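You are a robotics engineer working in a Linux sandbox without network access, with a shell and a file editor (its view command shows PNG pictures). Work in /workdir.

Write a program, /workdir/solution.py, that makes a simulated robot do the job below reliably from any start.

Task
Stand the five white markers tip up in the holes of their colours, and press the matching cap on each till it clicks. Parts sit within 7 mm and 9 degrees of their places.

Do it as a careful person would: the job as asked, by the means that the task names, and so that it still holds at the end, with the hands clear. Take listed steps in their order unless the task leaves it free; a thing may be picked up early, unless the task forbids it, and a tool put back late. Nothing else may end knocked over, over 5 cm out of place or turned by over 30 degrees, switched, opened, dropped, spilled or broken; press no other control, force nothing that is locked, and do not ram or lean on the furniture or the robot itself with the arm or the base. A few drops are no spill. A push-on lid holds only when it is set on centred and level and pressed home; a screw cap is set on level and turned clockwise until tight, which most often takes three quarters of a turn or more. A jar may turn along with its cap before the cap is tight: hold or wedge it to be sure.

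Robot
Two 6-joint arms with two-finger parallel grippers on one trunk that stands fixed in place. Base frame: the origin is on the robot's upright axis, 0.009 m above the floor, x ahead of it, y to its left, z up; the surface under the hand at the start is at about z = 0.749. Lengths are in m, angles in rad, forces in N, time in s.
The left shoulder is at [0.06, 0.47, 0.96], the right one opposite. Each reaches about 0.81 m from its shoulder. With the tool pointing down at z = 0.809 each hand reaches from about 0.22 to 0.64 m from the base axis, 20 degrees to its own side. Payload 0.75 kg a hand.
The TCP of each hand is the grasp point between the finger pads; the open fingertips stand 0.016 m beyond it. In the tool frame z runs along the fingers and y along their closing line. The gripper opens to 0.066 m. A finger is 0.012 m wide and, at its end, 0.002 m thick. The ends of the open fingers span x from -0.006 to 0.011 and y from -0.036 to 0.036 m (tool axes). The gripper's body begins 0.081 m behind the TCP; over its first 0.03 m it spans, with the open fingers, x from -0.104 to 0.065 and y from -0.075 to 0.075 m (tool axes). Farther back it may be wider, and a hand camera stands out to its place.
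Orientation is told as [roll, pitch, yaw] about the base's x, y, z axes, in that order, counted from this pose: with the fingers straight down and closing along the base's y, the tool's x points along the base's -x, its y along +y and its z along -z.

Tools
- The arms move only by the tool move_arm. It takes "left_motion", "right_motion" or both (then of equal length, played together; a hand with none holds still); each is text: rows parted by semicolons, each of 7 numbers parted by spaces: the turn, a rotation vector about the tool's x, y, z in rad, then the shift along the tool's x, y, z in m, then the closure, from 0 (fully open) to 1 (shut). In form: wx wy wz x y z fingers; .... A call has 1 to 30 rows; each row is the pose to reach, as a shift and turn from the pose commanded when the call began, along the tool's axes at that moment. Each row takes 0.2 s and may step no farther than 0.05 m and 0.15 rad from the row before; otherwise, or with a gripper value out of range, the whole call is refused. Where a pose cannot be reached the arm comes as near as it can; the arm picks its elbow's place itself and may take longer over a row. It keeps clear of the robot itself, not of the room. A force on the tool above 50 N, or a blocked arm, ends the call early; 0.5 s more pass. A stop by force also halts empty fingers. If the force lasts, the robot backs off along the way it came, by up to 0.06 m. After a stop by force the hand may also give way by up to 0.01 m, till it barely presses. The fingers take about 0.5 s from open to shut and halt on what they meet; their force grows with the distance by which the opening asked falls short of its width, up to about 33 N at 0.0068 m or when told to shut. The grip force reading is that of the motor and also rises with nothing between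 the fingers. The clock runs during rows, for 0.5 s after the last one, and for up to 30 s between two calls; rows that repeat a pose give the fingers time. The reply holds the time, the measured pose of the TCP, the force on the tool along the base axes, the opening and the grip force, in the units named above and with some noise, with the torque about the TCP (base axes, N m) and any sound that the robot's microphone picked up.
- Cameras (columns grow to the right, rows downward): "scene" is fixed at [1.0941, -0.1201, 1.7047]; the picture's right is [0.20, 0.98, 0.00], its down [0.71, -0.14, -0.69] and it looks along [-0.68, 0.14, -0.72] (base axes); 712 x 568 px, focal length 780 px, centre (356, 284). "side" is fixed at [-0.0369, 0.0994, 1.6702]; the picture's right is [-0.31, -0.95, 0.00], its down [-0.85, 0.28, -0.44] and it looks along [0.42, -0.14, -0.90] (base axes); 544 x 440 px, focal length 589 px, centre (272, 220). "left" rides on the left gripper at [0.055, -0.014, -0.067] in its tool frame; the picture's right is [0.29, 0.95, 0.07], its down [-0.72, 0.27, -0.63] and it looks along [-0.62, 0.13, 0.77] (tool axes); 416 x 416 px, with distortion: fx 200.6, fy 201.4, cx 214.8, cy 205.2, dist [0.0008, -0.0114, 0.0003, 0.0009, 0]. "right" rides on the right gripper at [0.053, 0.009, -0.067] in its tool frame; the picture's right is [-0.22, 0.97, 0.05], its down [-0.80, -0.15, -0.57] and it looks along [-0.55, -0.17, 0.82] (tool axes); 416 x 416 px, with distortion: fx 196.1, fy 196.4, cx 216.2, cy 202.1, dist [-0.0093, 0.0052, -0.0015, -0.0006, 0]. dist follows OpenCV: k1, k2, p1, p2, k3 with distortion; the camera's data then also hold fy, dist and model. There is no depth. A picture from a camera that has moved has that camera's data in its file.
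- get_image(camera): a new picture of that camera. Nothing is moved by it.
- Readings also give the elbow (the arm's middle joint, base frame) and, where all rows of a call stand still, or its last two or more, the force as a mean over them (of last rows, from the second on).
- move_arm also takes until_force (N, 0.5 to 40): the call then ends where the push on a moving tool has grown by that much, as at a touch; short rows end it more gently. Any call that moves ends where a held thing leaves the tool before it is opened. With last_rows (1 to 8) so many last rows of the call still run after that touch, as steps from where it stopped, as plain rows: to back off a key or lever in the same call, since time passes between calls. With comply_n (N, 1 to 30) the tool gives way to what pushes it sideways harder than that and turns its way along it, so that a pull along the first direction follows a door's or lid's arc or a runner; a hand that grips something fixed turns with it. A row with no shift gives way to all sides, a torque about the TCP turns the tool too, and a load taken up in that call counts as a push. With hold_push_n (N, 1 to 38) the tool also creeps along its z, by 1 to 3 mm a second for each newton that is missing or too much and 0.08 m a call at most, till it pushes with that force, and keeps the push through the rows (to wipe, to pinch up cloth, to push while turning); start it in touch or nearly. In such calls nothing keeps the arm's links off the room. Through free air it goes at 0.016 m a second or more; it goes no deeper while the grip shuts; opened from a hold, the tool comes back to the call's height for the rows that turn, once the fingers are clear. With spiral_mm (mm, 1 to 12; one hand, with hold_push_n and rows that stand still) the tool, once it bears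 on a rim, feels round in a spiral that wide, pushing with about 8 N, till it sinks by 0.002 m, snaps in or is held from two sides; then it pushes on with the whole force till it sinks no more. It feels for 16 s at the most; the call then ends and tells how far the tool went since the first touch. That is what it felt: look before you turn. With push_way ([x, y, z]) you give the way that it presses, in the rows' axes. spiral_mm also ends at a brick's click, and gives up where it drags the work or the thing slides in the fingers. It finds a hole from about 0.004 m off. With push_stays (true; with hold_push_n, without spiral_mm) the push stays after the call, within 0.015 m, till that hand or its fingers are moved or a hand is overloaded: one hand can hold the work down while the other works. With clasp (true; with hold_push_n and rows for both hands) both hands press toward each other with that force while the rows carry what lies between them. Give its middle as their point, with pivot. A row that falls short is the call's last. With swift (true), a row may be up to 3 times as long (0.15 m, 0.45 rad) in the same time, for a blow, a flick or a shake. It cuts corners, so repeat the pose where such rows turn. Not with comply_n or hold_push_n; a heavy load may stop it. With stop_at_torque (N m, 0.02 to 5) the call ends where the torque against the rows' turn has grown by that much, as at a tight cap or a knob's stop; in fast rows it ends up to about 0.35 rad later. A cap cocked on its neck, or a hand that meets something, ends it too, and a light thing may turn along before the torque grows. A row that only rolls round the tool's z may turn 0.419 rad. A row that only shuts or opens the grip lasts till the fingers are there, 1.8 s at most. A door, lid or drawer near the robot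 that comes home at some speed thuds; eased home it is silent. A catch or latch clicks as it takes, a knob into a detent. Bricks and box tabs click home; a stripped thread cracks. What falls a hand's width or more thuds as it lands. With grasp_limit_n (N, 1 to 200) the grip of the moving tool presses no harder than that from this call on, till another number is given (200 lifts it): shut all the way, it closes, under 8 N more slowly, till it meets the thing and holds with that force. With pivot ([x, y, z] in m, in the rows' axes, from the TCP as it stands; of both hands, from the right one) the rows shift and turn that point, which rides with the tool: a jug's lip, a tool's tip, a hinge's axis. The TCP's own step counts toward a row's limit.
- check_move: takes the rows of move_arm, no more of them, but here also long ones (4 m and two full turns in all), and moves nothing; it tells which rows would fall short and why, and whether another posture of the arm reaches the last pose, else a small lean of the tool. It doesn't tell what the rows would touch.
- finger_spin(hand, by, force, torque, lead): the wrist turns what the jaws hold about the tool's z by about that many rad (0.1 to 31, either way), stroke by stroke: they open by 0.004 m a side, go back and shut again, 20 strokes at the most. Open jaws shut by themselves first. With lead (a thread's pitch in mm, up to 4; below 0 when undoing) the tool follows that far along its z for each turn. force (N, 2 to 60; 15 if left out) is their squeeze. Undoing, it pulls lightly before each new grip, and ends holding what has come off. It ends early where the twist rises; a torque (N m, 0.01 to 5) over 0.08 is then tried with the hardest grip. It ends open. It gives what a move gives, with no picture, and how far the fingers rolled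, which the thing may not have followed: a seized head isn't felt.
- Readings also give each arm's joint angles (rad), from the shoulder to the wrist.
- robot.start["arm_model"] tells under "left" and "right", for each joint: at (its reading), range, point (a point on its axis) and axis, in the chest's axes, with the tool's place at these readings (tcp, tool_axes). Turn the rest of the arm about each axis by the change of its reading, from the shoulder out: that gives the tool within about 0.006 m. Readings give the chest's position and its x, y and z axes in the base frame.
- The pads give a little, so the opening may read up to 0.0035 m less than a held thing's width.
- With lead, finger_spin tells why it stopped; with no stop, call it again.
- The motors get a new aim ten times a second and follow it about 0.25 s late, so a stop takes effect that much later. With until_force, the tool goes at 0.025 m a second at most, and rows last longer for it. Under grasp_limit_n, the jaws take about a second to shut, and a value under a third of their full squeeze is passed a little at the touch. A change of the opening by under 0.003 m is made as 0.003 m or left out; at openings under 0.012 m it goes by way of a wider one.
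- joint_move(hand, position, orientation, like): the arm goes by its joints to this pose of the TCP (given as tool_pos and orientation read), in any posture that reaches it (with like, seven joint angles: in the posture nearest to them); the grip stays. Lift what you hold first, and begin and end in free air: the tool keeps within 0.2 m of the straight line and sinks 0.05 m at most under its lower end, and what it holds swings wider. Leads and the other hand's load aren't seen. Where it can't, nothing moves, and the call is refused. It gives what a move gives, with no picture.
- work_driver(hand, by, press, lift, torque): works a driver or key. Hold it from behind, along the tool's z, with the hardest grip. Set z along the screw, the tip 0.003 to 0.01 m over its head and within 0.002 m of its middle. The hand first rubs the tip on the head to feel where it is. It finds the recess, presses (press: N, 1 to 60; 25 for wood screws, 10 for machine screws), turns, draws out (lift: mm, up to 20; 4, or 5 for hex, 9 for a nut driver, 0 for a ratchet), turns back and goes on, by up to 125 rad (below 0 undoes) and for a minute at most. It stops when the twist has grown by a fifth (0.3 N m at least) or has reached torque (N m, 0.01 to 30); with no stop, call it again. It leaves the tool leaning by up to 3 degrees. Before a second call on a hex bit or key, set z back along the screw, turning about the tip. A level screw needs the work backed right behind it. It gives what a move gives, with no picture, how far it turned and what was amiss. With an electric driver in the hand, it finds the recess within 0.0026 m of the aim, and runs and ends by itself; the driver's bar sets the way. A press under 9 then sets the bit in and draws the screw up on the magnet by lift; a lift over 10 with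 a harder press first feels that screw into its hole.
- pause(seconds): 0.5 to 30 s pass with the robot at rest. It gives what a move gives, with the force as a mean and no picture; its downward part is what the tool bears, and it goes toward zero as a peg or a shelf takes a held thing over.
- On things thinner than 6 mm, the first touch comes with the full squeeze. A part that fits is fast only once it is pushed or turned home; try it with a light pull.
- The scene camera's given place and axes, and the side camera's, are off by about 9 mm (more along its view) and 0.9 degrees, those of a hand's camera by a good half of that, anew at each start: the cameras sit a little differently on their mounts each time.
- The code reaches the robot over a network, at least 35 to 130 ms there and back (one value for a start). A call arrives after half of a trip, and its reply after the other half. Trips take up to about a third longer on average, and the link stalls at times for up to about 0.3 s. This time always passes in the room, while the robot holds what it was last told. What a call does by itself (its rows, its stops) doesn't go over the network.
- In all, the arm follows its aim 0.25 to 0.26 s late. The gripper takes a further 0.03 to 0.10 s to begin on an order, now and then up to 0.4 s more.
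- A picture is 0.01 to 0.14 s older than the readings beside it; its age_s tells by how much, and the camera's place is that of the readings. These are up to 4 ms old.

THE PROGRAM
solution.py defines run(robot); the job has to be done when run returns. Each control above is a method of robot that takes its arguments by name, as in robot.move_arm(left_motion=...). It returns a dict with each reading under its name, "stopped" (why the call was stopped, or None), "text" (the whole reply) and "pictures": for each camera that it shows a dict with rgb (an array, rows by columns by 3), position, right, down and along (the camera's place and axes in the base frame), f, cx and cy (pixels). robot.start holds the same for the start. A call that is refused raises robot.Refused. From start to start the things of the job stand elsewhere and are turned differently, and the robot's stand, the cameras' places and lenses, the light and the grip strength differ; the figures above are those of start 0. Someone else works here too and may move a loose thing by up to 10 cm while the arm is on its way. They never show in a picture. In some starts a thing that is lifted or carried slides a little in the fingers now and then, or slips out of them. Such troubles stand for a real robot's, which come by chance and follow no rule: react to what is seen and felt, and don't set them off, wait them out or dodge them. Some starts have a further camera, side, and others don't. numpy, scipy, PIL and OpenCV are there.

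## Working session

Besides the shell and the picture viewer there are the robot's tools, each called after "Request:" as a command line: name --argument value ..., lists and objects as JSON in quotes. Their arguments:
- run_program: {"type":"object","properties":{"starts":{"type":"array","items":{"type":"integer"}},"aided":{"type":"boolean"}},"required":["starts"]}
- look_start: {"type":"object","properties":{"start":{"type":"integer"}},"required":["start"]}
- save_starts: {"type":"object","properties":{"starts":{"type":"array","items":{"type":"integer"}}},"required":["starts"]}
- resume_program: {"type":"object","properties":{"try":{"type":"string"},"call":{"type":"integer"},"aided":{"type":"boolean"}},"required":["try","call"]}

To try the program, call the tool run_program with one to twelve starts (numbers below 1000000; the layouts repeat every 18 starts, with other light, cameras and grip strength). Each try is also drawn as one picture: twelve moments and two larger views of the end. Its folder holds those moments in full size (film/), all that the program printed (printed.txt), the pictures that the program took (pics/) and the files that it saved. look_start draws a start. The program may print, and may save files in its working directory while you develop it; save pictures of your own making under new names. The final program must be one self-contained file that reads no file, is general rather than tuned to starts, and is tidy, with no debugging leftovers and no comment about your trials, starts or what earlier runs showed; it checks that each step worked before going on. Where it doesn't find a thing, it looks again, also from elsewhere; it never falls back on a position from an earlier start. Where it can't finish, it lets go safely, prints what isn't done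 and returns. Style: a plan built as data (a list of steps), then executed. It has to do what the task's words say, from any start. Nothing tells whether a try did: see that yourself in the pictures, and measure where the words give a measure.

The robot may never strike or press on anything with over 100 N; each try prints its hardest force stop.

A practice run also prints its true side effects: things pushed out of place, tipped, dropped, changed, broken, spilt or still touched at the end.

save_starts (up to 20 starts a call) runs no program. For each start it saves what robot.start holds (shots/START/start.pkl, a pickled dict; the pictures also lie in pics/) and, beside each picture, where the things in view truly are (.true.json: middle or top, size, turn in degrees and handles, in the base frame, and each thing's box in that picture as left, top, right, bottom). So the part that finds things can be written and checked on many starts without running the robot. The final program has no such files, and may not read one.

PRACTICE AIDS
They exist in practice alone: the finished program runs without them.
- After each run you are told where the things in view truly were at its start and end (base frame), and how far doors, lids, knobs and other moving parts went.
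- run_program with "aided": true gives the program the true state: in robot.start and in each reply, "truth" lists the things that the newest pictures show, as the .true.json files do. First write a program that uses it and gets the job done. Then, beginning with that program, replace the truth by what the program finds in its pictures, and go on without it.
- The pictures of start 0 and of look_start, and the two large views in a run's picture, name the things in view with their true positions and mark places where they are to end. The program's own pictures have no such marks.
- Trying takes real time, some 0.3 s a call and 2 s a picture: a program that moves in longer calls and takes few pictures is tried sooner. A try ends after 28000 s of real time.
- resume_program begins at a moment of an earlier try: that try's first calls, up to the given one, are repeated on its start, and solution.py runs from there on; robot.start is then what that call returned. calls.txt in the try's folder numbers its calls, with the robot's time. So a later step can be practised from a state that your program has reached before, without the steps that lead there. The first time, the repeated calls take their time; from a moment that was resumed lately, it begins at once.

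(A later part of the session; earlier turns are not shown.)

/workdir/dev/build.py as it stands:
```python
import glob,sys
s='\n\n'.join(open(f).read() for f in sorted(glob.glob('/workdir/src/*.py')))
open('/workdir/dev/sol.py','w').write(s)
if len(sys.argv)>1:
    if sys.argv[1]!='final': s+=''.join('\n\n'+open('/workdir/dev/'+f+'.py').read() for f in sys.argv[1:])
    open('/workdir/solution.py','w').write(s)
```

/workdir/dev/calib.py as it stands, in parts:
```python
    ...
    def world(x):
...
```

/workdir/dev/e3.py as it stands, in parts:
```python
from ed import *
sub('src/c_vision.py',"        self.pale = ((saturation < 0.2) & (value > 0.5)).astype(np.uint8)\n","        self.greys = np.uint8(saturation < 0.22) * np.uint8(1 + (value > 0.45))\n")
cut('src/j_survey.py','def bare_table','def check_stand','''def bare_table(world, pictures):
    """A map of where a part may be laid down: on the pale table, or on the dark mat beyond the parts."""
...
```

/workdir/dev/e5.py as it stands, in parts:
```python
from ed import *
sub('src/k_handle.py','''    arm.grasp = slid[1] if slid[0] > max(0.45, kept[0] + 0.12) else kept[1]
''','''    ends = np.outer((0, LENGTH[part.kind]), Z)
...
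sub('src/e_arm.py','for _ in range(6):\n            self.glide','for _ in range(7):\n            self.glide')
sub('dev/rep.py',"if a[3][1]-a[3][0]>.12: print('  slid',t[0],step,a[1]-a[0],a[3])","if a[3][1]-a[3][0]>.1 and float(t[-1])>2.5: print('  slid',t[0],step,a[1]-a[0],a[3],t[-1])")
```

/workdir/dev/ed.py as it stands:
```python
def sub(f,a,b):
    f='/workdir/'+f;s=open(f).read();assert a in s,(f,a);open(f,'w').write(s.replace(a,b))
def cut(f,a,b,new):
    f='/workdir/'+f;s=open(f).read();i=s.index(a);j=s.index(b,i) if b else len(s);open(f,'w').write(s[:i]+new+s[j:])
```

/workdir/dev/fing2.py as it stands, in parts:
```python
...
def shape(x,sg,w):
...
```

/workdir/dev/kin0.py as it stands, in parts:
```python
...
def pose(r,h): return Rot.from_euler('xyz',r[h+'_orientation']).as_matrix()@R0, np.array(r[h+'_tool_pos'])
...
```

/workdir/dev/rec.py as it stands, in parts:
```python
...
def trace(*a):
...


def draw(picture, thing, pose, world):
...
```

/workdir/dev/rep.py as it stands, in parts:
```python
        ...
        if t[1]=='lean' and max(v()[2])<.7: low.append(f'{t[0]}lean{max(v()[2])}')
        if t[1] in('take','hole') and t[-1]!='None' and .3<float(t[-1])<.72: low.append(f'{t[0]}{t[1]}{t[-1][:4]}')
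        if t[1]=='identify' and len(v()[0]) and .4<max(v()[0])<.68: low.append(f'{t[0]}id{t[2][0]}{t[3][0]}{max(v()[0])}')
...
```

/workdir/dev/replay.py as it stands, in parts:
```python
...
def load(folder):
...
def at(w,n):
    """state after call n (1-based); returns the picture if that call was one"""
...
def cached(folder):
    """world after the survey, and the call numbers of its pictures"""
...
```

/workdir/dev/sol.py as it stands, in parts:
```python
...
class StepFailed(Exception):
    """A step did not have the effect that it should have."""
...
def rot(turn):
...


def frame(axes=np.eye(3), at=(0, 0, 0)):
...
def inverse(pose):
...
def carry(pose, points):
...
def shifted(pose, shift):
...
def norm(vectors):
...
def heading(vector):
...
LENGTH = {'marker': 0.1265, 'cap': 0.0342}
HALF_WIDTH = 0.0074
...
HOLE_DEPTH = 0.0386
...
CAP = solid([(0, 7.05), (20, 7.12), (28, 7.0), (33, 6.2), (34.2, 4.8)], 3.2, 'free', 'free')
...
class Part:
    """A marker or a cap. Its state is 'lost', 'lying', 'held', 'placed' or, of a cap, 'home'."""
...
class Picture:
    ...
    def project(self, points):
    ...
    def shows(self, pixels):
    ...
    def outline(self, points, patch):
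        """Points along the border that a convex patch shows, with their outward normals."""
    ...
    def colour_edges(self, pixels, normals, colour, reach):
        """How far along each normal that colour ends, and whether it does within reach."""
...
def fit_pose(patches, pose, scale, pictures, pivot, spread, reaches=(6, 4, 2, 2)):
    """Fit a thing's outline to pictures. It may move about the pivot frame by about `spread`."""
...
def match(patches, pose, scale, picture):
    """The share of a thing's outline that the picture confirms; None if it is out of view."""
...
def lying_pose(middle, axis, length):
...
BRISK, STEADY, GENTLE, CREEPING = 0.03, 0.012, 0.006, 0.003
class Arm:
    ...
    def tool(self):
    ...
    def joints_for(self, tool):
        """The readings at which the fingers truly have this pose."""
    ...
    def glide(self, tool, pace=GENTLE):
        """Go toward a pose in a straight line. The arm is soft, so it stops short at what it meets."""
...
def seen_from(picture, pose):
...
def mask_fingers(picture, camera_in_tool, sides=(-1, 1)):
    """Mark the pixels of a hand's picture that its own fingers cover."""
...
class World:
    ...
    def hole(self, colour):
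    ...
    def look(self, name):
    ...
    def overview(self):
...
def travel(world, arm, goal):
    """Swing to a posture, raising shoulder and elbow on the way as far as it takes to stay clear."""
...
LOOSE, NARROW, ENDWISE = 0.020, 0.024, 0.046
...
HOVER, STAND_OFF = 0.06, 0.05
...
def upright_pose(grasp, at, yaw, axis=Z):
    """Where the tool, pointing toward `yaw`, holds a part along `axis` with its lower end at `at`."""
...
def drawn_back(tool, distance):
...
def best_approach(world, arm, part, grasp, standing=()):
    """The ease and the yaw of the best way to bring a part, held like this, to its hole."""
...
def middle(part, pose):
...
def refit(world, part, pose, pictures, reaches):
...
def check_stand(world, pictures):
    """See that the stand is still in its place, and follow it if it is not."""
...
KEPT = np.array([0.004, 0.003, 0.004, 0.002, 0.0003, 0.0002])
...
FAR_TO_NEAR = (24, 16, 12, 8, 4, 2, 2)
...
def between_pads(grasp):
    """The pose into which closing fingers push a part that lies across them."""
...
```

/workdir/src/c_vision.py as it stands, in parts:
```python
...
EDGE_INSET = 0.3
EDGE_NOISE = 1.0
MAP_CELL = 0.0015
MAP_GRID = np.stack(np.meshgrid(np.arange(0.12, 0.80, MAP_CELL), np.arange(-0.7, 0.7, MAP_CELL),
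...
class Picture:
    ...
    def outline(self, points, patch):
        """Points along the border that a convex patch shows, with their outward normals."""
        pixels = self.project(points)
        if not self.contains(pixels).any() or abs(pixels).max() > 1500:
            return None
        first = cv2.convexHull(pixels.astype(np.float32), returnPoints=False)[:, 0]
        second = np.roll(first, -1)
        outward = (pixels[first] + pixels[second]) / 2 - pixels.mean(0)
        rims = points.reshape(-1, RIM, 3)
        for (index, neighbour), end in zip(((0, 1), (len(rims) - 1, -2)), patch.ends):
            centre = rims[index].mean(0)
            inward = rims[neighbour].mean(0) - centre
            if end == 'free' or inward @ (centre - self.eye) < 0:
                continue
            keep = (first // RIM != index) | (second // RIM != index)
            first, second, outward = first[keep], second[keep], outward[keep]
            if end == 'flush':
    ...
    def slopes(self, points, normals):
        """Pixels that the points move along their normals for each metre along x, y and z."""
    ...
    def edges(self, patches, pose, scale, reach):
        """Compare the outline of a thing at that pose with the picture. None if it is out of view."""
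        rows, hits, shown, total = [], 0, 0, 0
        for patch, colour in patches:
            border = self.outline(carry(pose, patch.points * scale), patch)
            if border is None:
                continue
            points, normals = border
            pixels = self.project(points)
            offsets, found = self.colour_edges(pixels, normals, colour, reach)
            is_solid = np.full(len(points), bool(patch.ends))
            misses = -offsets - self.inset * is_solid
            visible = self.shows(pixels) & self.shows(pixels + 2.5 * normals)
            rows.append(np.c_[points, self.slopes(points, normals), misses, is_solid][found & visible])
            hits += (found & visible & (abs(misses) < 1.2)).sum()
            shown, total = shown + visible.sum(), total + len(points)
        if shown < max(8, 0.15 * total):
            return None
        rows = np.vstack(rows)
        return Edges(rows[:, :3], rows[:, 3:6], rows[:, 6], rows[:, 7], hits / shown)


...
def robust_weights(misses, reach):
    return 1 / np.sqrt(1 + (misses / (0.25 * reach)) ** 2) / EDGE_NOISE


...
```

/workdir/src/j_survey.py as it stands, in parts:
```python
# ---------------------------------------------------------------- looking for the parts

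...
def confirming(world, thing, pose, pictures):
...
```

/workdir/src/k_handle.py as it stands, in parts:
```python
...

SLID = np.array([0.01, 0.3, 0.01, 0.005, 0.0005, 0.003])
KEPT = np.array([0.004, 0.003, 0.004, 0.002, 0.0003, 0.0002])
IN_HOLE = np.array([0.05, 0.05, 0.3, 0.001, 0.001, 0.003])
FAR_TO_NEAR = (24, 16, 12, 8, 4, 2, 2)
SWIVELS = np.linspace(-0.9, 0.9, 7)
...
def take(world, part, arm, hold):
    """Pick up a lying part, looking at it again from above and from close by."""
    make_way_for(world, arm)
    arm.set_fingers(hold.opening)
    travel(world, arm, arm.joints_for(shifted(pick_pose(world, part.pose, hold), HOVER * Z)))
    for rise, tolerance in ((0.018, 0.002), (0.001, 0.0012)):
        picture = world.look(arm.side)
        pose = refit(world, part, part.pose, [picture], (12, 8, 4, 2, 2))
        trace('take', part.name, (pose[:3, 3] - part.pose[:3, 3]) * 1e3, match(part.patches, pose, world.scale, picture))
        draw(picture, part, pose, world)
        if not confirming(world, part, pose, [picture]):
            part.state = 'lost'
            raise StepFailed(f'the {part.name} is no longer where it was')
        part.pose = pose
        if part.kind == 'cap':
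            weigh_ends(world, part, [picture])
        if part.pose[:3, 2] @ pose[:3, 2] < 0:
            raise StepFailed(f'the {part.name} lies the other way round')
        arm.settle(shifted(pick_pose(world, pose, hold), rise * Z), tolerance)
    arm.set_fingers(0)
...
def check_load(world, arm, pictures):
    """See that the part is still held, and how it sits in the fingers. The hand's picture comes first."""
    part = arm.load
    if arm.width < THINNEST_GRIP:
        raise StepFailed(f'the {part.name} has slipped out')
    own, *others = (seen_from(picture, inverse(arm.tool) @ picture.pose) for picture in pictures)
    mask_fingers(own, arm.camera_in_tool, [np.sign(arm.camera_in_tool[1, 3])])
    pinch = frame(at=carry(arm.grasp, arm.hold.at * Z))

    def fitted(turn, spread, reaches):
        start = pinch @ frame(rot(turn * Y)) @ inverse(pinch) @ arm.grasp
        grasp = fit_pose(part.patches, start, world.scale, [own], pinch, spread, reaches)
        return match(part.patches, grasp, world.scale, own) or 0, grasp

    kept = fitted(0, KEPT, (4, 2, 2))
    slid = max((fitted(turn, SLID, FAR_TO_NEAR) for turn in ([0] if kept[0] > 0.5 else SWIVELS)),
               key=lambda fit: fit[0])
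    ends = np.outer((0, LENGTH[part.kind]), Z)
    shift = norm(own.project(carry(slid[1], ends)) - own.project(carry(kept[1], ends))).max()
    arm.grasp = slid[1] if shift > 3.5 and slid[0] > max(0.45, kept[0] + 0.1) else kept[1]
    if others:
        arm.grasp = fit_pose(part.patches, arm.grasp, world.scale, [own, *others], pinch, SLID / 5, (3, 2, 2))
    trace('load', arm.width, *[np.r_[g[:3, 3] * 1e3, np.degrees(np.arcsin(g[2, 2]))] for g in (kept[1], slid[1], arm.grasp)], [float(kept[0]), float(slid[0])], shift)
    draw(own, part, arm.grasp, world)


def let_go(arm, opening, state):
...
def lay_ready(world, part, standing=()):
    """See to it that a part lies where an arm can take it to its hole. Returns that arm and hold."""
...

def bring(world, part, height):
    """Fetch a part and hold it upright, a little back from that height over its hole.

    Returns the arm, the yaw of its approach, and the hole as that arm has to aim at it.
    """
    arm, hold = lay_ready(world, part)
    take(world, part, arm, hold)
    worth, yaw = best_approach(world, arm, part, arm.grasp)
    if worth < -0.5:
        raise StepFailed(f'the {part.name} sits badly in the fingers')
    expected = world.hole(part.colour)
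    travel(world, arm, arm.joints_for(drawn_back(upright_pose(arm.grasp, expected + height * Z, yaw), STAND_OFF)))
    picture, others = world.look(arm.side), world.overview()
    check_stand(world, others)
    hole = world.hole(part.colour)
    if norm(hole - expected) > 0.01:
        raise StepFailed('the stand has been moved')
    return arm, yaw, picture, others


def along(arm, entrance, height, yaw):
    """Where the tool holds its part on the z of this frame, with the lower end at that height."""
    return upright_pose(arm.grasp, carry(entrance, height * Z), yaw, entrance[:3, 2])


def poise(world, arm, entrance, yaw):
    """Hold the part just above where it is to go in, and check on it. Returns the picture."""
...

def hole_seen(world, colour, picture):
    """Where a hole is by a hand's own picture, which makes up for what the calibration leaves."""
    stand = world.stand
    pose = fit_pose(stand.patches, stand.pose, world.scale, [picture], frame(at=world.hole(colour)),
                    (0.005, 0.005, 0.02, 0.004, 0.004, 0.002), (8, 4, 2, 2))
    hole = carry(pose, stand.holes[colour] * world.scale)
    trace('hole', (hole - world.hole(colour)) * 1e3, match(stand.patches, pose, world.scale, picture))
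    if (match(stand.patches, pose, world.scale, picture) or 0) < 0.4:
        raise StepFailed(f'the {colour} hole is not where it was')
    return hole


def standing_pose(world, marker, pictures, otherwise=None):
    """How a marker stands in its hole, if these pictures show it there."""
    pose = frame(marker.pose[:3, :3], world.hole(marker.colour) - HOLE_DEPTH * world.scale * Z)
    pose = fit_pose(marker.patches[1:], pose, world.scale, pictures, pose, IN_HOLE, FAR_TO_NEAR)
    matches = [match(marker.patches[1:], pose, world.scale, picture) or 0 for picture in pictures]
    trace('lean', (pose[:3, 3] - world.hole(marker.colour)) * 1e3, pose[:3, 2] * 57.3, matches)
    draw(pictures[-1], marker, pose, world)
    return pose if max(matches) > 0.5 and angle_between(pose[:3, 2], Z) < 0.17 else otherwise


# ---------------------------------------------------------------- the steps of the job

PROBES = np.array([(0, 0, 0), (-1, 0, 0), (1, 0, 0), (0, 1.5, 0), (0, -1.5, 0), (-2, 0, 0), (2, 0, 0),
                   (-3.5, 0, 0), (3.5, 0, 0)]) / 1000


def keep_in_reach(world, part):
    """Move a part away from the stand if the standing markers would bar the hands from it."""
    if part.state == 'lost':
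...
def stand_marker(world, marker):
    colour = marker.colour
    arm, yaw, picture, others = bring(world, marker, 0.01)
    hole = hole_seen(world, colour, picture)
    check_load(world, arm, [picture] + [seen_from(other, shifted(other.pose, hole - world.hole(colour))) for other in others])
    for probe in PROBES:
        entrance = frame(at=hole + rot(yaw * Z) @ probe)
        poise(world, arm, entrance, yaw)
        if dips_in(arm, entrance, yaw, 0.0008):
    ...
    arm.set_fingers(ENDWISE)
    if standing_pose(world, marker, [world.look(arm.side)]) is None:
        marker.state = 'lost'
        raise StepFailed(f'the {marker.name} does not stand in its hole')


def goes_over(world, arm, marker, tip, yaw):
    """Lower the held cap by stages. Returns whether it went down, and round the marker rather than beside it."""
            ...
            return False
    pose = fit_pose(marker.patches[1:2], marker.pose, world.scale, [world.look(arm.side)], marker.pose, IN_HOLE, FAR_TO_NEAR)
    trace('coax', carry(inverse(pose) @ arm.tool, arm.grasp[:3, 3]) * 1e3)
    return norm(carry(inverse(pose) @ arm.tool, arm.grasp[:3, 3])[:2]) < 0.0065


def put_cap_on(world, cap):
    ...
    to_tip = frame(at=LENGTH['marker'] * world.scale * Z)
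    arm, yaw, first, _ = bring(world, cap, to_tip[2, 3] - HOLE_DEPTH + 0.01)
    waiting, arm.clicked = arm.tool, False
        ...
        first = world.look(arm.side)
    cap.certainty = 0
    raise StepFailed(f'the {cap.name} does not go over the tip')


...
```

View /workdir/dev/v.png

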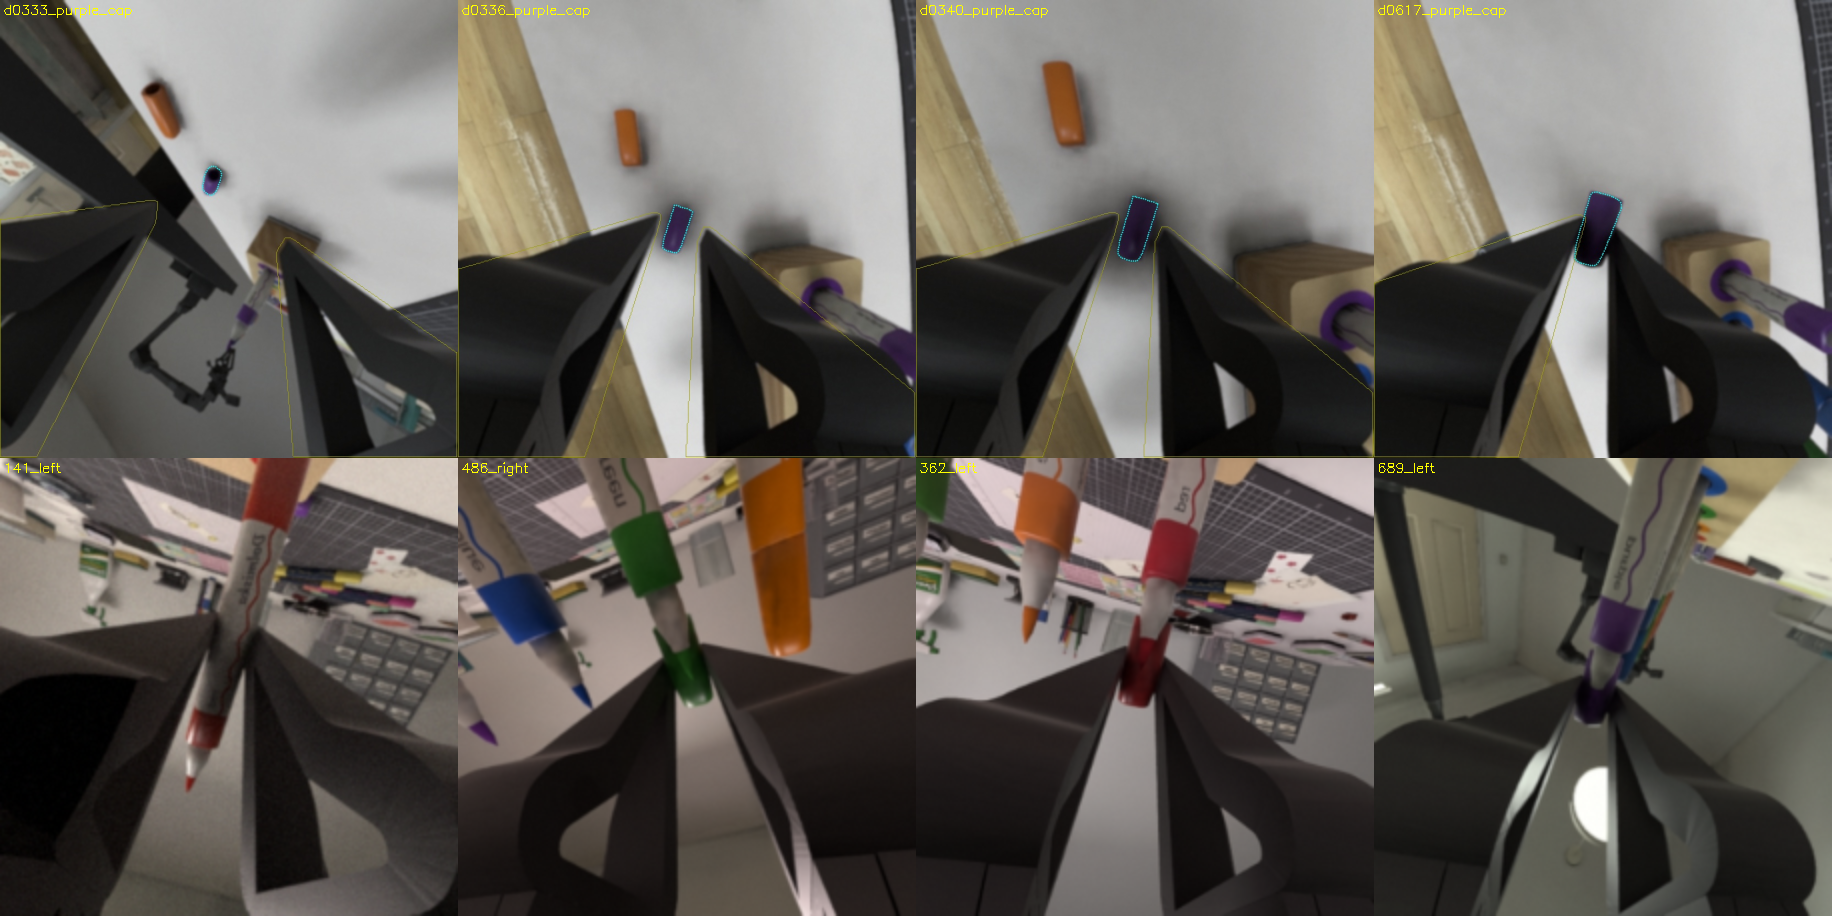

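```bash
cd /workdir/dev && cat > t_tip.py <<'E'
from replay import *
D=[]
for f in sorted(glob.glob('../runs/'+sys.argv[1])):
    w,_=cached(f);L=[l.split() for l in open(f+'/trace.txt')];k=None
    for i,t in enumerate(L):
        if t[1]=='STEP': k=0 if t[2]=='put' else None;c=t[4]
        if t[1]=='lean' and k is not None:
            k+=1
            if k==1: n0=int(t[0])
            if k==2:
                n1=int(t[0]);first,scene,side,close=[at(w,n) for n in (n0-2,n0-1,n0,n1)];check_stand(w,[scene,side]);a=w.cameras[close.camera];m=w.markers[c]
                R=rot(heading(a.tool[:3,2])*Z);up=frame(w.stand.pose[:3,:3],w.hole(c)-HOLE_DEPTH*w.scale*Z);tip=lambda p:(carry(p,.1265*w.scale*Z)-carry(up,.1265*w.scale*Z))@R*1e3
                row=[]
                for P,sp,re_ in (([scene],.0003,(6,4,2,2)),([side],.0003,(6,4,2,2)),([scene,side],.0003,(6,4,2,2)),([first],.003,FAR_TO_NEAR),([close],.003,FAR_TO_NEAR),([first,close],.003,FAR_TO_NEAR)):
                    pt=m.patches[1:2] if sp<.001 else m.patches[1:]
                    p=fit_pose(pt,up,w.scale,P,up,(.05,.05,.3,.001,.001,sp),re_);row.append(np.r_[tip(p),max(match(pt,p,w.scale,q) or 0 for q in P)])
                D.append(row);print(f[-8:],n1,c[0],*[np.r_[r[:2],r[3]*10] for r in row],flush=True)
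pickle.dump(D,open('tip'+sys.argv[1][:3]+'.pkl','wb'))
E
python t_tip.py '017*' > a.txt & python t_tip.py '013*' > b.txt; wait; cat a.txt; python - <<'E'
import pickle,numpy as np
np.set_printoptions(precision=1,suppress=True)
D=np.array(pickle.load(open('tip017.pkl','rb'))+pickle.load(open('tip013.pkl','rb')))
for i,n in enumerate('scene side both first close two'.split()):
    ok=D[:,i,3]>.6;print(n,ok.mean().round(2),np.median(D[ok,i,:3],0),D[ok,i,:3].std(0),abs(D[ok,i,:3]).max(0),'vs both',(D[ok,i,:3]-D[ok,2,:3]).std(0))
E
```

```text
start108 389 o [-0.3  0.3  7.5] [ 1.9 -4.2  3.6] [-0.3  0.3  7.5] [2.4 0.5 8.6] [4.5 0.6 7.3] [1.3 0.7 7.7]
start108 447 g [-1.3 -0.3  7.1] [-0.1 -4.   2.9] [-1.1 -0.4  7.1] [ 1.3 -0.6  9.6] [ 6.9 -0.8  8.4] [ 5.6 -0.6  9.6]
start108 497 b [ 0.6 -0.6  7.1] [ 1.5 -0.5  3.6] [ 0.7 -0.6  7.1] [ 1.3 -0.5  8.2] [5.3 0.7 8.3] [1.4 0.  6.7]
start108 535 p [ 0.1 -0.9  7.1] [ 1.6 -1.7  2.1] [ 0.3 -0.9  7.5] [ 0.5 -0.7  8. ] [4.9 0.3 8.8] [ 0.2 -0.5  8.4]
start110 260 r [-0.7 -1.5  7.6] [-2.6 -1.2  3.6] [-0.7 -1.6  7.6] [ 1.7 -0.6  9.3] [ 2.4 -0.5  9.8] [ 2.3 -0.5  9.8]
start110 300 o [-0.8  0.3  7.6] [0.2 0.1 3.6] [-0.7  0.3  7.6] [2.4 1.2 9. ] [3.9 1.8 9.2] [1.  1.2 9.1]
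start110 351 g [-0.1 -0.2  7.3] [ 0.5 -0.7  1.4] [-0.1 -0.2  7.3] [-0.1  0.5  8.8] [4.6 1.4 9. ] [0.9 0.6 8.7]
start110 385 b [-0.4 -0.3  7.3] [-3.3 -4.1  2.9] [-0.6 -0.3  7.3] [1.  0.6 8.8] [4.9 1.9 8.9] [0.1 0.6 8.8]
start110 436 p [ 1.  -1.2  7. ] [-3.   2.1  2.9] [ 0.9 -1.1  7. ] [ 0.1 -0.7  8.5] [4.8 0.7 9.4] [-1.4 -0.6  8.5]
start116 352 r [-1.2  0.6  6.7] [ 1.9 -1.9  4.7] [-0.6  0.   6.7] [-5.2 -1.8  9. ] [-1.1 -0.   6.9] [-7.9 -1.3  7. ]
start116 388 o [-1.2  0.5  6.2] [-0.7 -3.2  4.7] [-1.  -0.7  6.7] [-2.1  0.4  9.7] [0.2 0.1 9.6] [-0.5  0.2  9.7]
start116 435 g [-1.5 -0.   6.7] [ 0.2 -3.   4.2] [-1.5 -0.1  6.7] [-2.5  0.1  9.3] [-0.6  0.4  9.4] [0.  0.2 9.4]
start116 486 b [-0.6  0.7  6.2] [3.5 0.6 3.2] [-0.3  0.5  6.2] [0.  1.5 9.5] [-0.   0.4  9.5] [-4.4  1.7  7.7]
start116 545 p [-1.4 -0.9  6.7] [ 1.5 -0.6  4.2] [-0.6 -0.9  6.7] [-0.9 -0.5  9.3] [-0.3 -0.4  9.3] [-0.1 -0.5  9.3]
start117 317 r [0.1 0.5 9.6] [-5.1  2.9  3.1] [-0.1  0.8  9.6] [ 0.3 -0.6  8.8] [ 4.5 -0.1  9.4] [ 5.5 -0.   9.6]
start117 370 o [-0.4  1.2  9.6] [-6.2  2.7  3.1] [-0.5  1.4  9.6] [ 0.4 -1.2  9. ] [4.4 0.2 9.4] [-4.2 -1.1  7.6]
start117 407 g [-0.5  2.3  9.2] [-6.2 -2.   3.1] [-0.6  2.4  9.2] [-3.8  0.2  9.4] [4.  1.1 9.5] [-0.7  0.4  9.2]
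start117 457 b [-0.4  0.3  9.3] [-3.9 -3.4  3.1] [-0.4  0.2  9.3] [-3.1 -0.6  9. ] [2.6 0.1 9.4] [ 1.1 -0.2  9.1]
start117 509 p [-0.8  0.7  8.9] [-5.2  4.   2.3] [-0.9  0.8  8.9] [-2.2  0.1  9.4] [2.5 0.4 9.6] [1.7 0.3 9.1]
start122 371 r [-0.6 -1.2  8.1] [ 0.5 -0.9  2.3] [-0.4 -1.2  8.2] [-2.2 -0.5  9.1] [ 3.7 -1.4  9.4] [ 1.7 -0.8  9.2]
start122 405 o [0. 0. 7.] [ 2.1 -1.4  3.1] [0.1 0.2 7.8] [-3.4 -0.3  9.1] [-1.7 -0.1  9.2] [-2.6 -0.2  9.3]
start122 462 g [0.1 0.6 7. ] [ 3.  -1.9  3.8] [0.3 0.7 7.4] [-2.7  0.6  8.8] [-1.4  0.7  9.3] [-1.4  0.7  9.3]
start122 525 b [ 1.4 -1.1  6.5] [ 2.4 -0.7  2.3] [ 1.5 -1.1  6.5] [-2.1 -0.5  8.7] [ 0.6 -0.3  9.2] [ 0.5 -0.3  9.1]
start122 623 p [0.3 0.5 7.3] [-0.8  1.4  2.3] [0.1 0.8 8.2] [-2.4  0.1  8.4] [-2.1 -0.1  7.3] [-0.5  0.1  8.1]
start123 330 r [-0.2  0.3  8.6] [ 0.8 -0.3  5.3] [0.1 0.1 8.3] [-0.2 -0.1  9.5] [1.6 0.3 9.3] [ 0.1 -0.1  9.4]
start123 384 o [0.2 0.2 8.6] [ 1.3 -0.2  3.7] [ 0.5 -0.1  8.6] [-2.   0.7  9.1] [-2.1  0.7  9.1] [-4.5  1.1  9.1]
start123 423 g [-0.5 -0.3  8.9] [-0.1 -1.7  5.6] [-0.2 -0.6  8.6] [-5.5  0.8  9.4] [ 3.6 -1.2  9.5] [-5.2  0.7  9.4]
start123 464 b [-1.4  0.6  8.9] [-0.3 -0.5  6.1] [-0.9  0.4  8.9] [2.5 0.8 9.3] [2.7 1.1 9.3] [0.8 0.6 9.3]
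start123 502 p [-0.  -0.6  8.6] [ 1.1 -1.4  6.1] [ 0.3 -0.7  8.6] [ 1.9 -0.4  9.3] [4.9 0.5 9.4] [ 1.5 -0.3  9.3]
start124 263 r [-0.5 -0.6  8.3] [-3.7  2.1  3.6] [-0.6 -0.6  8.3] [-3.3 -0.1  9.4] [-2.2  0.   9.3] [-2.6 -0.   9.4]
start124 298 o [ 0.6 -0.8  5. ] [-4.6 -0.3  2.3] [ 0.5 -0.8  5. ] [-3.4 -0.1  9.5] [-1.2  0.   9.4] [-1.8  0.   9.3]
start124 369 g [ 0.7 -1.3  4.6] [-4.4 -2.4  3.1] [ 0.6 -1.6  4.6] [-2.8  0.4  9.6] [-2.2  0.5  9.5] [-1.3  0.5  9.1]
start124 414 b [ 0.9 -0.1  4.8] [-2.  -2.4  3.1] [ 0.7 -0.9  4.8] [-1.   1.2  8.2] [1.8 0.3 9. ] [-0.3  0.9  8.4]
start124 453 p [ 0.2 -1.4  4.2] [-0.5 -1.8  3.1] [ 0.1 -1.6  4.3] [-1.1 -0.2  8.7] [ 1.  -0.3  8.2] [ 3.2 -0.9  9. ]
start125 295 r [ 0.7 -0.6  8.9] [-3.7 -1.   3.6] [ 0.7 -0.6  8.9] [-2.2 -0.6  9.2] [-2.6 -0.7  9.1] [-1.5 -0.6  8.8]
start125 341 o [0.4 0.9 9.6] [-1.6 -4.   3.6] [0.5 0.8 9.6] [1.3 0.4 8.8] [3.  0.  8.8] [2.1 0.2 8.8]
start125 394 g [ 1.4 -1.1  9.2] [-1.3  3.5  2.9] [ 1.2 -0.9  8.8] [-2.9 -0.8  9.3] [-1.9 -1.   9. ] [-1.2 -0.8  8.2]
start125 434 b [-0.5 -0.2  9.2] [-4.3  2.6  2.9] [-0.6 -0.1  9.2] [-1.9  0.4  9.5] [-0.8 -0.   9.6] [3.1 0.3 9.7]
start125 493 p [ 0.2  0.3 10. ] [-5.2 -1.3  2.3] [ 0.   0.4 10. ] [-2.1  0.7  8.9] [-1.6  0.2  9. ] [-1.6  0.4  8.8]
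scene 0.93 [-0.5  0.2 -0. ] [1.1 0.8 0. ] [4.2 2.3 0.1] vs both [0.3 0.2 0. ]
side 0.07 [ 1.5 -1.4 -0. ] [0.9 1.5 0. ] [2.5 3.3 0.1] vs both [0.7 1.2 0. ]
both 0.91 [-0.4  0.1  0. ] [1.  0.8 0. ] [3.8 2.4 0.1] vs both [0. 0. 0.]
first 1.0 [-1.7 -0.3  0.8] [2.  0.8 0.9] [5.5 2.1 2. ] vs both [2.2 1.1 0.9]
close 0.99 [ 2.   0.1 -0.6] [2.6 0.8 0.9] [6.9 2.2 2.1] vs both [2.7 1.  0.9]
two 1.0 [-0.6 -0.2  0.3] [2.8 0.7 1.1] [8.6 2.1 2.8] vs both [3.  1.  1.1]
```

```bash
cd /workdir/dev && cat > ds2.py <<'E'
# close pictures of caps (lying and held) with approximate poses
from replay import *
R=[]
for f in sorted(glob.glob('/workdir/runs/'+sys.argv[1])):
    w,N=cached(f);L=[l for l in open(f+'/trace.txt')];cap=None
    for l in L:
        t=l.split();n=int(t[0]);kind=None
        if t[1]=='take':
            cap=w.caps[t[2]] if t[3]=='cap' else None
            if cap:
                p=at(w,n);tool=w.cameras[p.camera].tool;tip=carry(tool,(0.0024,0,0.010));mid=np.r_[tip[:2],w.table+HALF_WIDTH*w.scale]
                cand=[refit(w,cap,lying_pose(mid,ax,LENGTH['cap']),[p],(12,8,4,2,2)) for ax in (-tool[:3,0],tool[:3,1],tool[:3,0],-tool[:3,1])]
                m=[match(cap.patches,q,w.scale,p) or 0 for q in cand];pose=cand[np.argmax(m)];kind='take' if max(m)>.25 else 'absent'
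        if t[1]=='gripped' and cap:
            at(w,n);a=w.cameras[p.camera];g=inverse(a.tool)@pose;g=g if a.width>.025 else between_pads(g)
        if t[1]=='load' and cap:
            while w.robot.L[n-1][1].get('camera')!=a.side: n-=1
            p=at(w,n);p=seen_from(p,inverse(a.tool)@p.pose);mask_fingers(p,a.camera_in_tool,[np.sign(a.camera_in_tool[1,3])]);kind='held'
        if kind:
            q0=g if kind=='held' else pose
            u=p.project(middle(cap,q0)).astype(int);lo=np.clip(u-90,0,None);q=copy.copy(p)
            for k in('rgb','labels','faint_labels','hidden','greys'): setattr(q,k,getattr(p,k)[lo[1]:lo[1]+180,lo[0]:lo[0]+180].copy())
            q.lens=p.lens.copy();q.lens[:2,2]-=lo;q.size=np.array(q.rgb.shape[1::-1])
            R.append((f[-12:],n,cap.colour,q0,kind,q,w.scale,w.table))
pickle.dump(R,open(f'crops{sys.argv[1][:3]}.pkl','wb'));print(Counter(r[4] for r in R))
E
python ds2.py '017*' & python ds2.py '013*'; wait; cat > t_m8.py <<'E'
from replay import *
R=pickle.load(open('crops017.pkl','rb'))+pickle.load(open('crops013.pkl','rb'));np.set_printoptions(precision=2)
class W: pass
w=W();M=[]
for f,n,c,pose,kind,p,w.scale,w.table in R:
    if kind=='absent': continue
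    cap=Part('cap',c)
    q=refit(w,cap,pose,[p],(4,2,2)) if kind=='take' else fit_pose(cap.patches,pose,w.scale,[p],frame(at=carry(pose,.019*Z)),KEPT,(4,2,2))
    M.append((match(cap.patches,q,w.scale,p) or 0,f,n,kind,p,q,c,w.scale))
M.sort(key=lambda m:m[0]);T=[];cnt=Counter()
for m,f,n,kind,p,q,c,s in M:
    cnt[f,c,kind]+=1
    if cnt[f,c,kind]>2: continue
    u0=p.project(carry(q,.017*Z));im=cv2.resize(cv2.getRectSubPix(np.clip(p.rgb[...,::-1]**.6*255,0,255).astype(np.uint8),(88,88),tuple(map(float,u0))),None,fx=3,fy=3)
    pts,nr=p.outline(carry(q,CAP.points*s),CAP);u=p.project(pts);off,found=p.colour_edges(u,nr,c,2)
    for a,b,o,k in zip(u,nr,off,found):
        if p.shows(a[None])[0]: cv2.circle(im,tuple(int(x) for x in (a-u0)*3+132),1,(255,255,0) if k and abs(o+p.inset)<1.2 else (0,255,255) if k else (0,0,255),-1)
    cv2.putText(im,f'{f[-3:]} {n} {kind} {m:.2f}',(2,12),0,.45,(255,255,255));T.append(im)
    if len(T)==18: break
cv2.imwrite('v.png',np.vstack([np.hstack(T[i:i+6]) for i in range(0,18,6)]))
E
rm -f v.png; python t_m8.py
```

```text
Counter({'held': 109, 'take': 105, 'absent': 1})
Counter({'held': 159, 'take': 118, 'absent': 2})
```

View /workdir/dev/v.png

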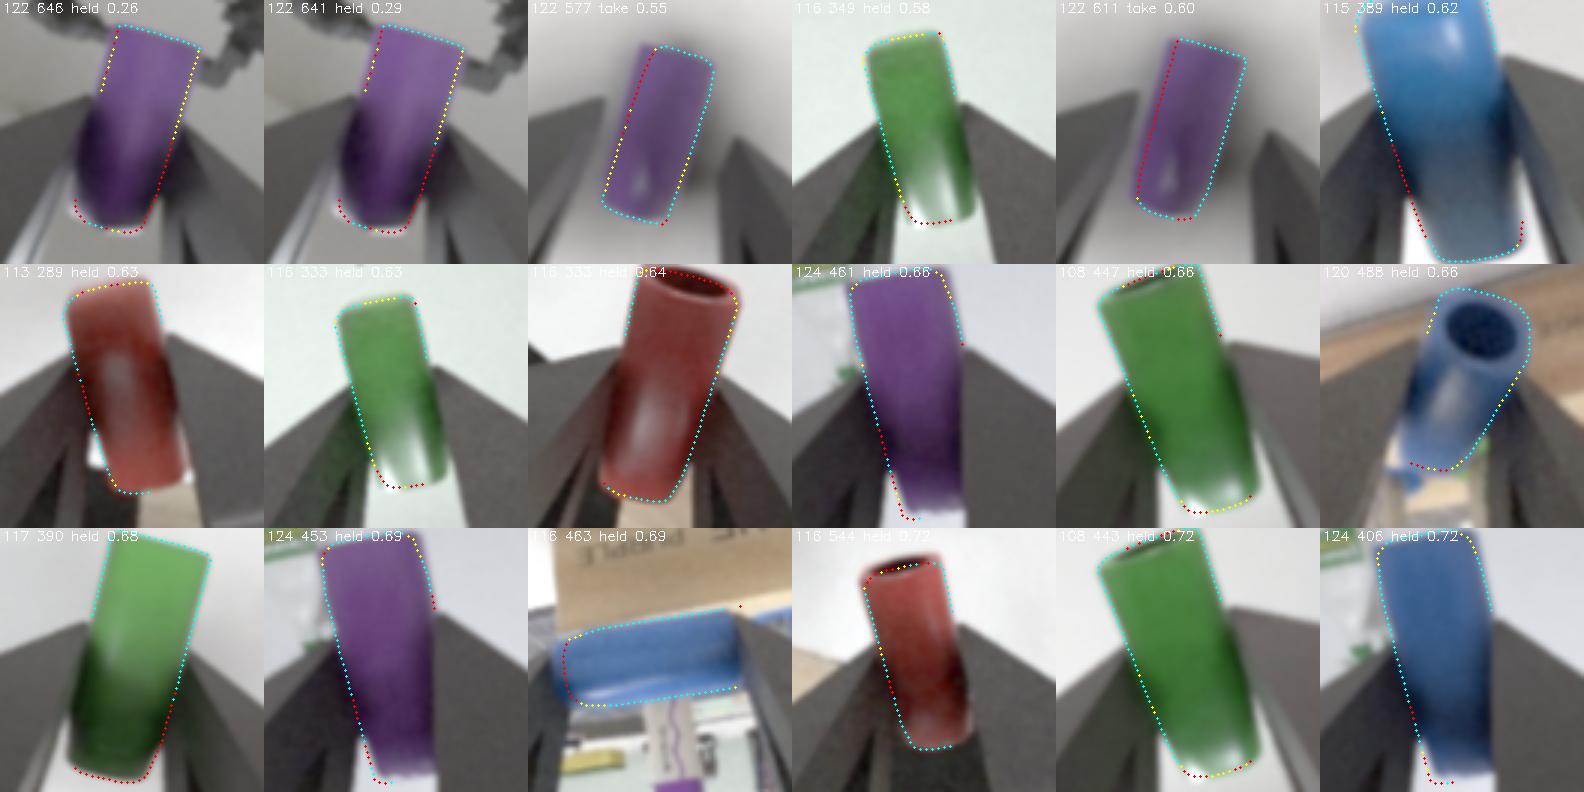

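```bash
cd /workdir && python - <<'E'
import sys; sys.path.insert(0,'dev')
from ed import *
J='src/j_survey.py';K='src/k_handle.py';V='src/c_vision.py'
sub(V,'''            pixels = self.project(points)
            offsets, found = self.colour_edges(pixels, normals, colour, reach)
            is_solid = np.full(len(points), bool(patch.ends))
            misses = -offsets - self.inset * is_solid
            visible = self.shows(pixels) & self.shows(pixels + 2.5 * normals)
            rows.append(np.c_[points, self.slopes(points, normals), misses, is_solid][found & visible])
''','''            pixels, slopes = self.project(points), self.slopes(points, normals)
            grain = max(1, FINEST_GRAIN * np.median(norm(slopes)))
            offsets, found = self.colour_edges(pixels, normals * grain, colour, reach)
            is_solid = np.full(len(points), bool(patch.ends))
            misses = -offsets - is_solid * self.inset / grain
            visible = self.shows(pixels) & self.shows(pixels + 2.5 * grain * normals)
            rows.append(np.c_[points, slopes / grain, misses, is_solid][found & visible])
''')
sub(V,'''EDGE_NOISE = 1.0
''','''FINEST_GRAIN = 0.0007
''')
sub(V,' / EDGE_NOISE','')
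sub(V,'''        """Compare the outline of a thing at that pose with the picture. None if it is out of view."""
''','''        """Compare the outline of a thing at that pose with the picture. None if it is out of view.

        Lengths count in pixels or, from close by, where gloss and shade blur an edge, in coarser grains.
        """
''')
sub(K,'FAR_TO_NEAR = (24, 16, 12, 8, 4, 2, 2)','SIDEWAYS = np.array([0.0005, 0.0005, 0.3, 0.0001, 0.003, 0.001])\nFAR_TO_NEAR = (14, 10, 6, 4, 2, 2)')
sub(K,'IN_HOLE = np.array([0.05, 0.05, 0.3, 0.001, 0.001, 0.003])','IN_HOLE = np.array([0.03, 0.03, 0.3, 0.001, 0.001, 0.0005])')
sub(K,'''    pinch = frame(at=carry(arm.grasp, arm.hold.at * Z))

    def fitted(turn, spread, reaches):
        start = pinch @ frame(rot(turn * Y)) @ inverse(pinch) @ arm.grasp
        grasp = fit_pose(part.patches, start, world.scale, [own], pinch, spread, reaches)
        return match(part.patches, grasp, world.scale, own) or 0, grasp

    kept = fitted(0, KEPT, (4, 2, 2))
    slid = max((fitted(turn, SLID, FAR_TO_NEAR) for turn in ([0] if kept[0] > 0.5 else SWIVELS)),
               key=lambda fit: fit[0])
''','''    pinch = frame(at=carry(arm.grasp, arm.hold.at * Z))
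    sight = pinch[:3, 3] - own.eye
    along_sight = pinch @ frame(rot(np.arctan2(sight[0], sight[2]) * Y))

    def fitted(turn, pivot, spread, reaches):
        start = pinch @ frame(rot(turn * Y)) @ inverse(pinch) @ arm.grasp
        grasp = fit_pose(part.patches, start, world.scale, [own], pivot, spread, reaches)
        return match(part.patches, grasp, world.scale, own) or 0, grasp

    kept = fitted(0, pinch, KEPT, (4, 2, 2))
    slid = max((fitted(turn, along_sight, SLID[part.kind], FAR_TO_NEAR) for turn in ([0] if kept[0] > 0.5 else SWIVELS)),
               key=lambda fit: fit[0])
''')
sub(K,'SLID = np.array([0.01, 0.3, 0.01, 0.005, 0.0005, 0.003])',"""SLID = {'marker': np.array([0.01, 0.3, 0.01, 0.005, 0.0005, 0.003]),
        'cap': np.array([0.01, 0.15, 0.01, 0.005, 0.0005, 0.0004])}""")
sub(K,'pinch, SLID / 5,','pinch, SLID[part.kind] / 5,')
cut(K,'def hole_seen','# ------','''def hole_seen(world, colour, picture):
    """Where a hole is by a hand's own picture, if that shows it. This makes up for what the calibration leaves."""
    stand, hole = world.stand, world.hole(colour)
    pose = fit_pose(stand.patches, stand.pose, world.scale, [picture], frame(at=hole),
                    (0.005, 0.005, 0.02, 0.002, 0.002, 0.001), (6, 4, 2, 2))
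    trace('hole', (carry(pose, stand.holes[colour] * world.scale) - hole) * 1e3, match(stand.patches, pose, world.scale, picture))
    return carry(pose, stand.holes[colour] * world.scale) if confirming(world, stand, pose, [picture]) else hole


def standing_pose(world, marker, pictures, reaches):
    """How a marker leans in its hole, by its band in these pictures."""
    upright = frame(rot(heading(marker.pose[:3, 0]) * Z), world.hole(marker.colour) - HOLE_DEPTH * world.scale * Z)
    pose = fit_pose(marker.patches[1:2], upright, world.scale, pictures, upright, IN_HOLE, reaches)
    trace('lean', (pose[:3, 3] - world.hole(marker.colour)) * 1e3, pose[:3, 2] * 57.3, [match(marker.patches[1:2], pose, world.scale, p) or 0 for p in pictures])
    return pose


def confirm_standing(world, marker, picture):
    """Line a standing marker up with a hand's picture, which tells its direction well and its distance badly."""
    pivot = frame(rot(heading(marker.pose[:3, 3] - picture.eye) * Z), marker.pose[:3, 3])
    pose = fit_pose(marker.patches[1:], marker.pose, world.scale, [picture], pivot, SIDEWAYS, FAR_TO_NEAR)
    confirmed = (match(marker.patches[1:], pose, world.scale, picture) or 0) > 0.45
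    trace('lined', (pose[:3, 3] - marker.pose[:3, 3]) @ pivot[:3, :3] * 1e3, match(marker.patches[1:], pose, world.scale, picture))
    draw(picture, marker, pose, world)
    if confirmed:
        marker.pose = pose
    return confirmed


''')
sub(K,'''    if standing_pose(world, marker, [world.look(arm.side)]) is None:
''','''    picture = world.look(arm.side)
    marker.pose = standing_pose(world, marker, [picture], FAR_TO_NEAR)
    if not confirm_standing(world, marker, picture):
''')
sub(K,'''    pose = fit_pose(marker.patches[1:2], marker.pose, world.scale, [world.look(arm.side)], marker.pose, IN_HOLE, FAR_TO_NEAR)
''','''    pose = standing_pose(world, marker, [world.look(arm.side)], FAR_TO_NEAR)
''')
cut(K,"    arm, yaw, first, _ = bring","    cap.certainty = 0",'''    arm, yaw = bring(world, cap, to_tip[2, 3] - HOLE_DEPTH + 0.01)
    waiting, arm.clicked = arm.tool, False
    for probe in 2 * PROBES[[0, 0, 1, 2]]:
        check_load(world, arm, [world.look(arm.side)])
        marker.pose = standing_pose(world, marker, stand_in_place(world), (8, 6, 4, 2, 2))
        if confirm_standing(world, marker, poise(world, arm, marker.pose @ to_tip, yaw)):
            tip = shifted(marker.pose @ to_tip, rot(yaw * Z) @ probe)
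            if goes_over(world, arm, marker, tip, yaw):
                cap.pose, cap.approach = arm.tool @ arm.grasp, (arm, arm.grasp, yaw)
                let_go(arm, LOOSE, 'placed')
                return
            arm.glide(along(arm, tip, 0.012, yaw))
        arm.glide(waiting, STEADY)
''')
cut(K,"def bring","def along",'''def bring(world, part, height):
    """Fetch a part and hold it upright, a little back from that height over its hole. Returns arm and yaw."""
    arm, hold = lay_ready(world, part)
    take(world, part, arm, hold)
    worth, yaw = best_approach(world, arm, part, arm.grasp)
    if worth < -0.5:
        raise StepFailed(f'the {part.name} sits badly in the fingers')
    tool = upright_pose(arm.grasp, world.hole(part.colour) + height * Z, yaw)
    travel(world, arm, arm.joints_for(drawn_back(tool, STAND_OFF)))
    return arm, yaw


def stand_in_place(world):
    """See by the fixed cameras that the stand is where the arm is heading. Returns their pictures."""
    expected, pictures = world.stand.pose, world.overview()
    check_stand(world, pictures)
    if norm(world.stand.pose[:3, 3] - expected[:3, 3]) > 0.01:
        raise StepFailed('the stand has been moved')
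    return pictures


''')
sub(K,'''    arm, yaw, picture, others = bring(world, marker, 0.01)
''','''    arm, yaw = bring(world, marker, 0.01)
    picture, others = world.look(arm.side), stand_in_place(world)
''')
sub(K,'''        if not confirming(world, part, pose, [picture]):
            part.state''','''        if (match(part.patches, pose, world.scale, picture) or 0) < least_match:
            part.state''')
sub(K,'for rise, tolerance in ((0.018, 0.002), (0.001, 0.0012)):','for least_match, rise, tolerance in ((0.6, 0.018, 0.002), (0.45, 0.001, 0.0012)):')
sub('dev/rep.py',"in('take','hole') and t[-1]!='None' and .3<","in('take','hole','lined') and t[-1]!='None' and .1<")
E
python dev/build.py rec m1; cd dev; cat >> t_m8.py <<'E'
for k in ('take','held'): print(k,np.array([m[0] for m in M if m[3]==k][:14]))
print([round(match(Part('cap',c).patches,refit(w,Part('cap',c),pose,[p],(12,8,4,2,2)),s,p) or 0,2) for f,n,c,pose,kind,p,s,t in R if kind=='absent'])
E
python t_m8.py; cat > t_coax.py <<'E'
from replay import *
def off(w,p,m,g):
    tool=w.cameras[p.camera].tool;m.pose=w.stand.pose;pose=standing_pose(w,m,[p],FAR_TO_NEAR)
    return carry(inverse(pose)@tool,g)[:2]*1e3
w,_=cached('../runs/013_start116');at(w,356);a=w.arms[1]
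d=pickle.load(open('../runs/016_start116/p.pkl','rb'))[0];w.robot.get_image=lambda camera:d;p=w.look('right')
print(off(w,p,w.markers['green'],(.0229,-.0007,.0139)))
for f in sorted(glob.glob('../runs/017*')):
    w,_=cached(f);L=[l for l in open(f+'/trace.txt')];o=[]
    for i,l in enumerate(L):
        t=l.split()
        if t[1]=='load': g=np.array(re.findall(r'\[(.*?)\]',l)[2].split(),float)[:3]/1e3
        if t[1]=='STEP' and t[2]=='put': c=t[4]
        if t[1]=='coax': o.append(off(w,at(w,int(t[0])),w.markers[c],g))
    print(f[-8:],*o)
E
python t_coax.py
```

```text
take [0.58 0.62 0.64 0.64 0.65 0.66 0.69 0.7  0.78 0.78 0.84 0.87 0.87 0.89]
held [0.43 0.43 0.44 0.44 0.44 0.46 0.47 0.49 0.49 0.67 0.73 0.73 0.73 0.74]
[0, 0, 0]
[ -0.3 -10.1]
start108 [-0.8  0.1] [2.5 8.9] [-0.5 -0.5] [-0.3  0.5] [-0.1 -0.6]
start110 [-1.1  0.7] [-0.6  0.4] [-0.1  0.9] [-0.6  1.3] [-0.1 -0.2]
start116 [ 1.5 -1. ] [-0.2 -2.1] [-0.5 -1.4] [ 0.1 -0.7] [-0.1 -1.7]
start117 [-2.6 11.6] [-0.6  0.2] [ 0.9 -2.4] [ 0.8 -1.2] [ 0.5 -0. ] [1. 0.]
start122 [-0.2 -0.5] [-1.2  2.5] [0.3 1.9] [0.9 1.3] [-8.   0.2]
start123 [-0.3 -1.1] [ 0.7 -2.7] [-0.7 -2.4] [0.1 0.1] [-0.5 -0.2]
start124 [ 0.5 -2.8] [ 0.2 -2.4] [-0.4 -2.2] [-0.3 -0.8] [-0.9  0.1]
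start125 [-0.7 -0.6] [-1.  -0.3] [ 0.2 -0.8] [ 1.2 -2.4] [-0.8  0.1]
```

```bash
cd /workdir && sed -i 's/\[:2\]) < 0.0065/[:2]) < 0.0055/; s/((0.6, 0.018, 0.002), (0.45, 0.001/((0.55, 0.018, 0.002), (0.4, 0.001/' src/k_handle.py && python dev/build.py rec m1
```

```text
(no output)
```

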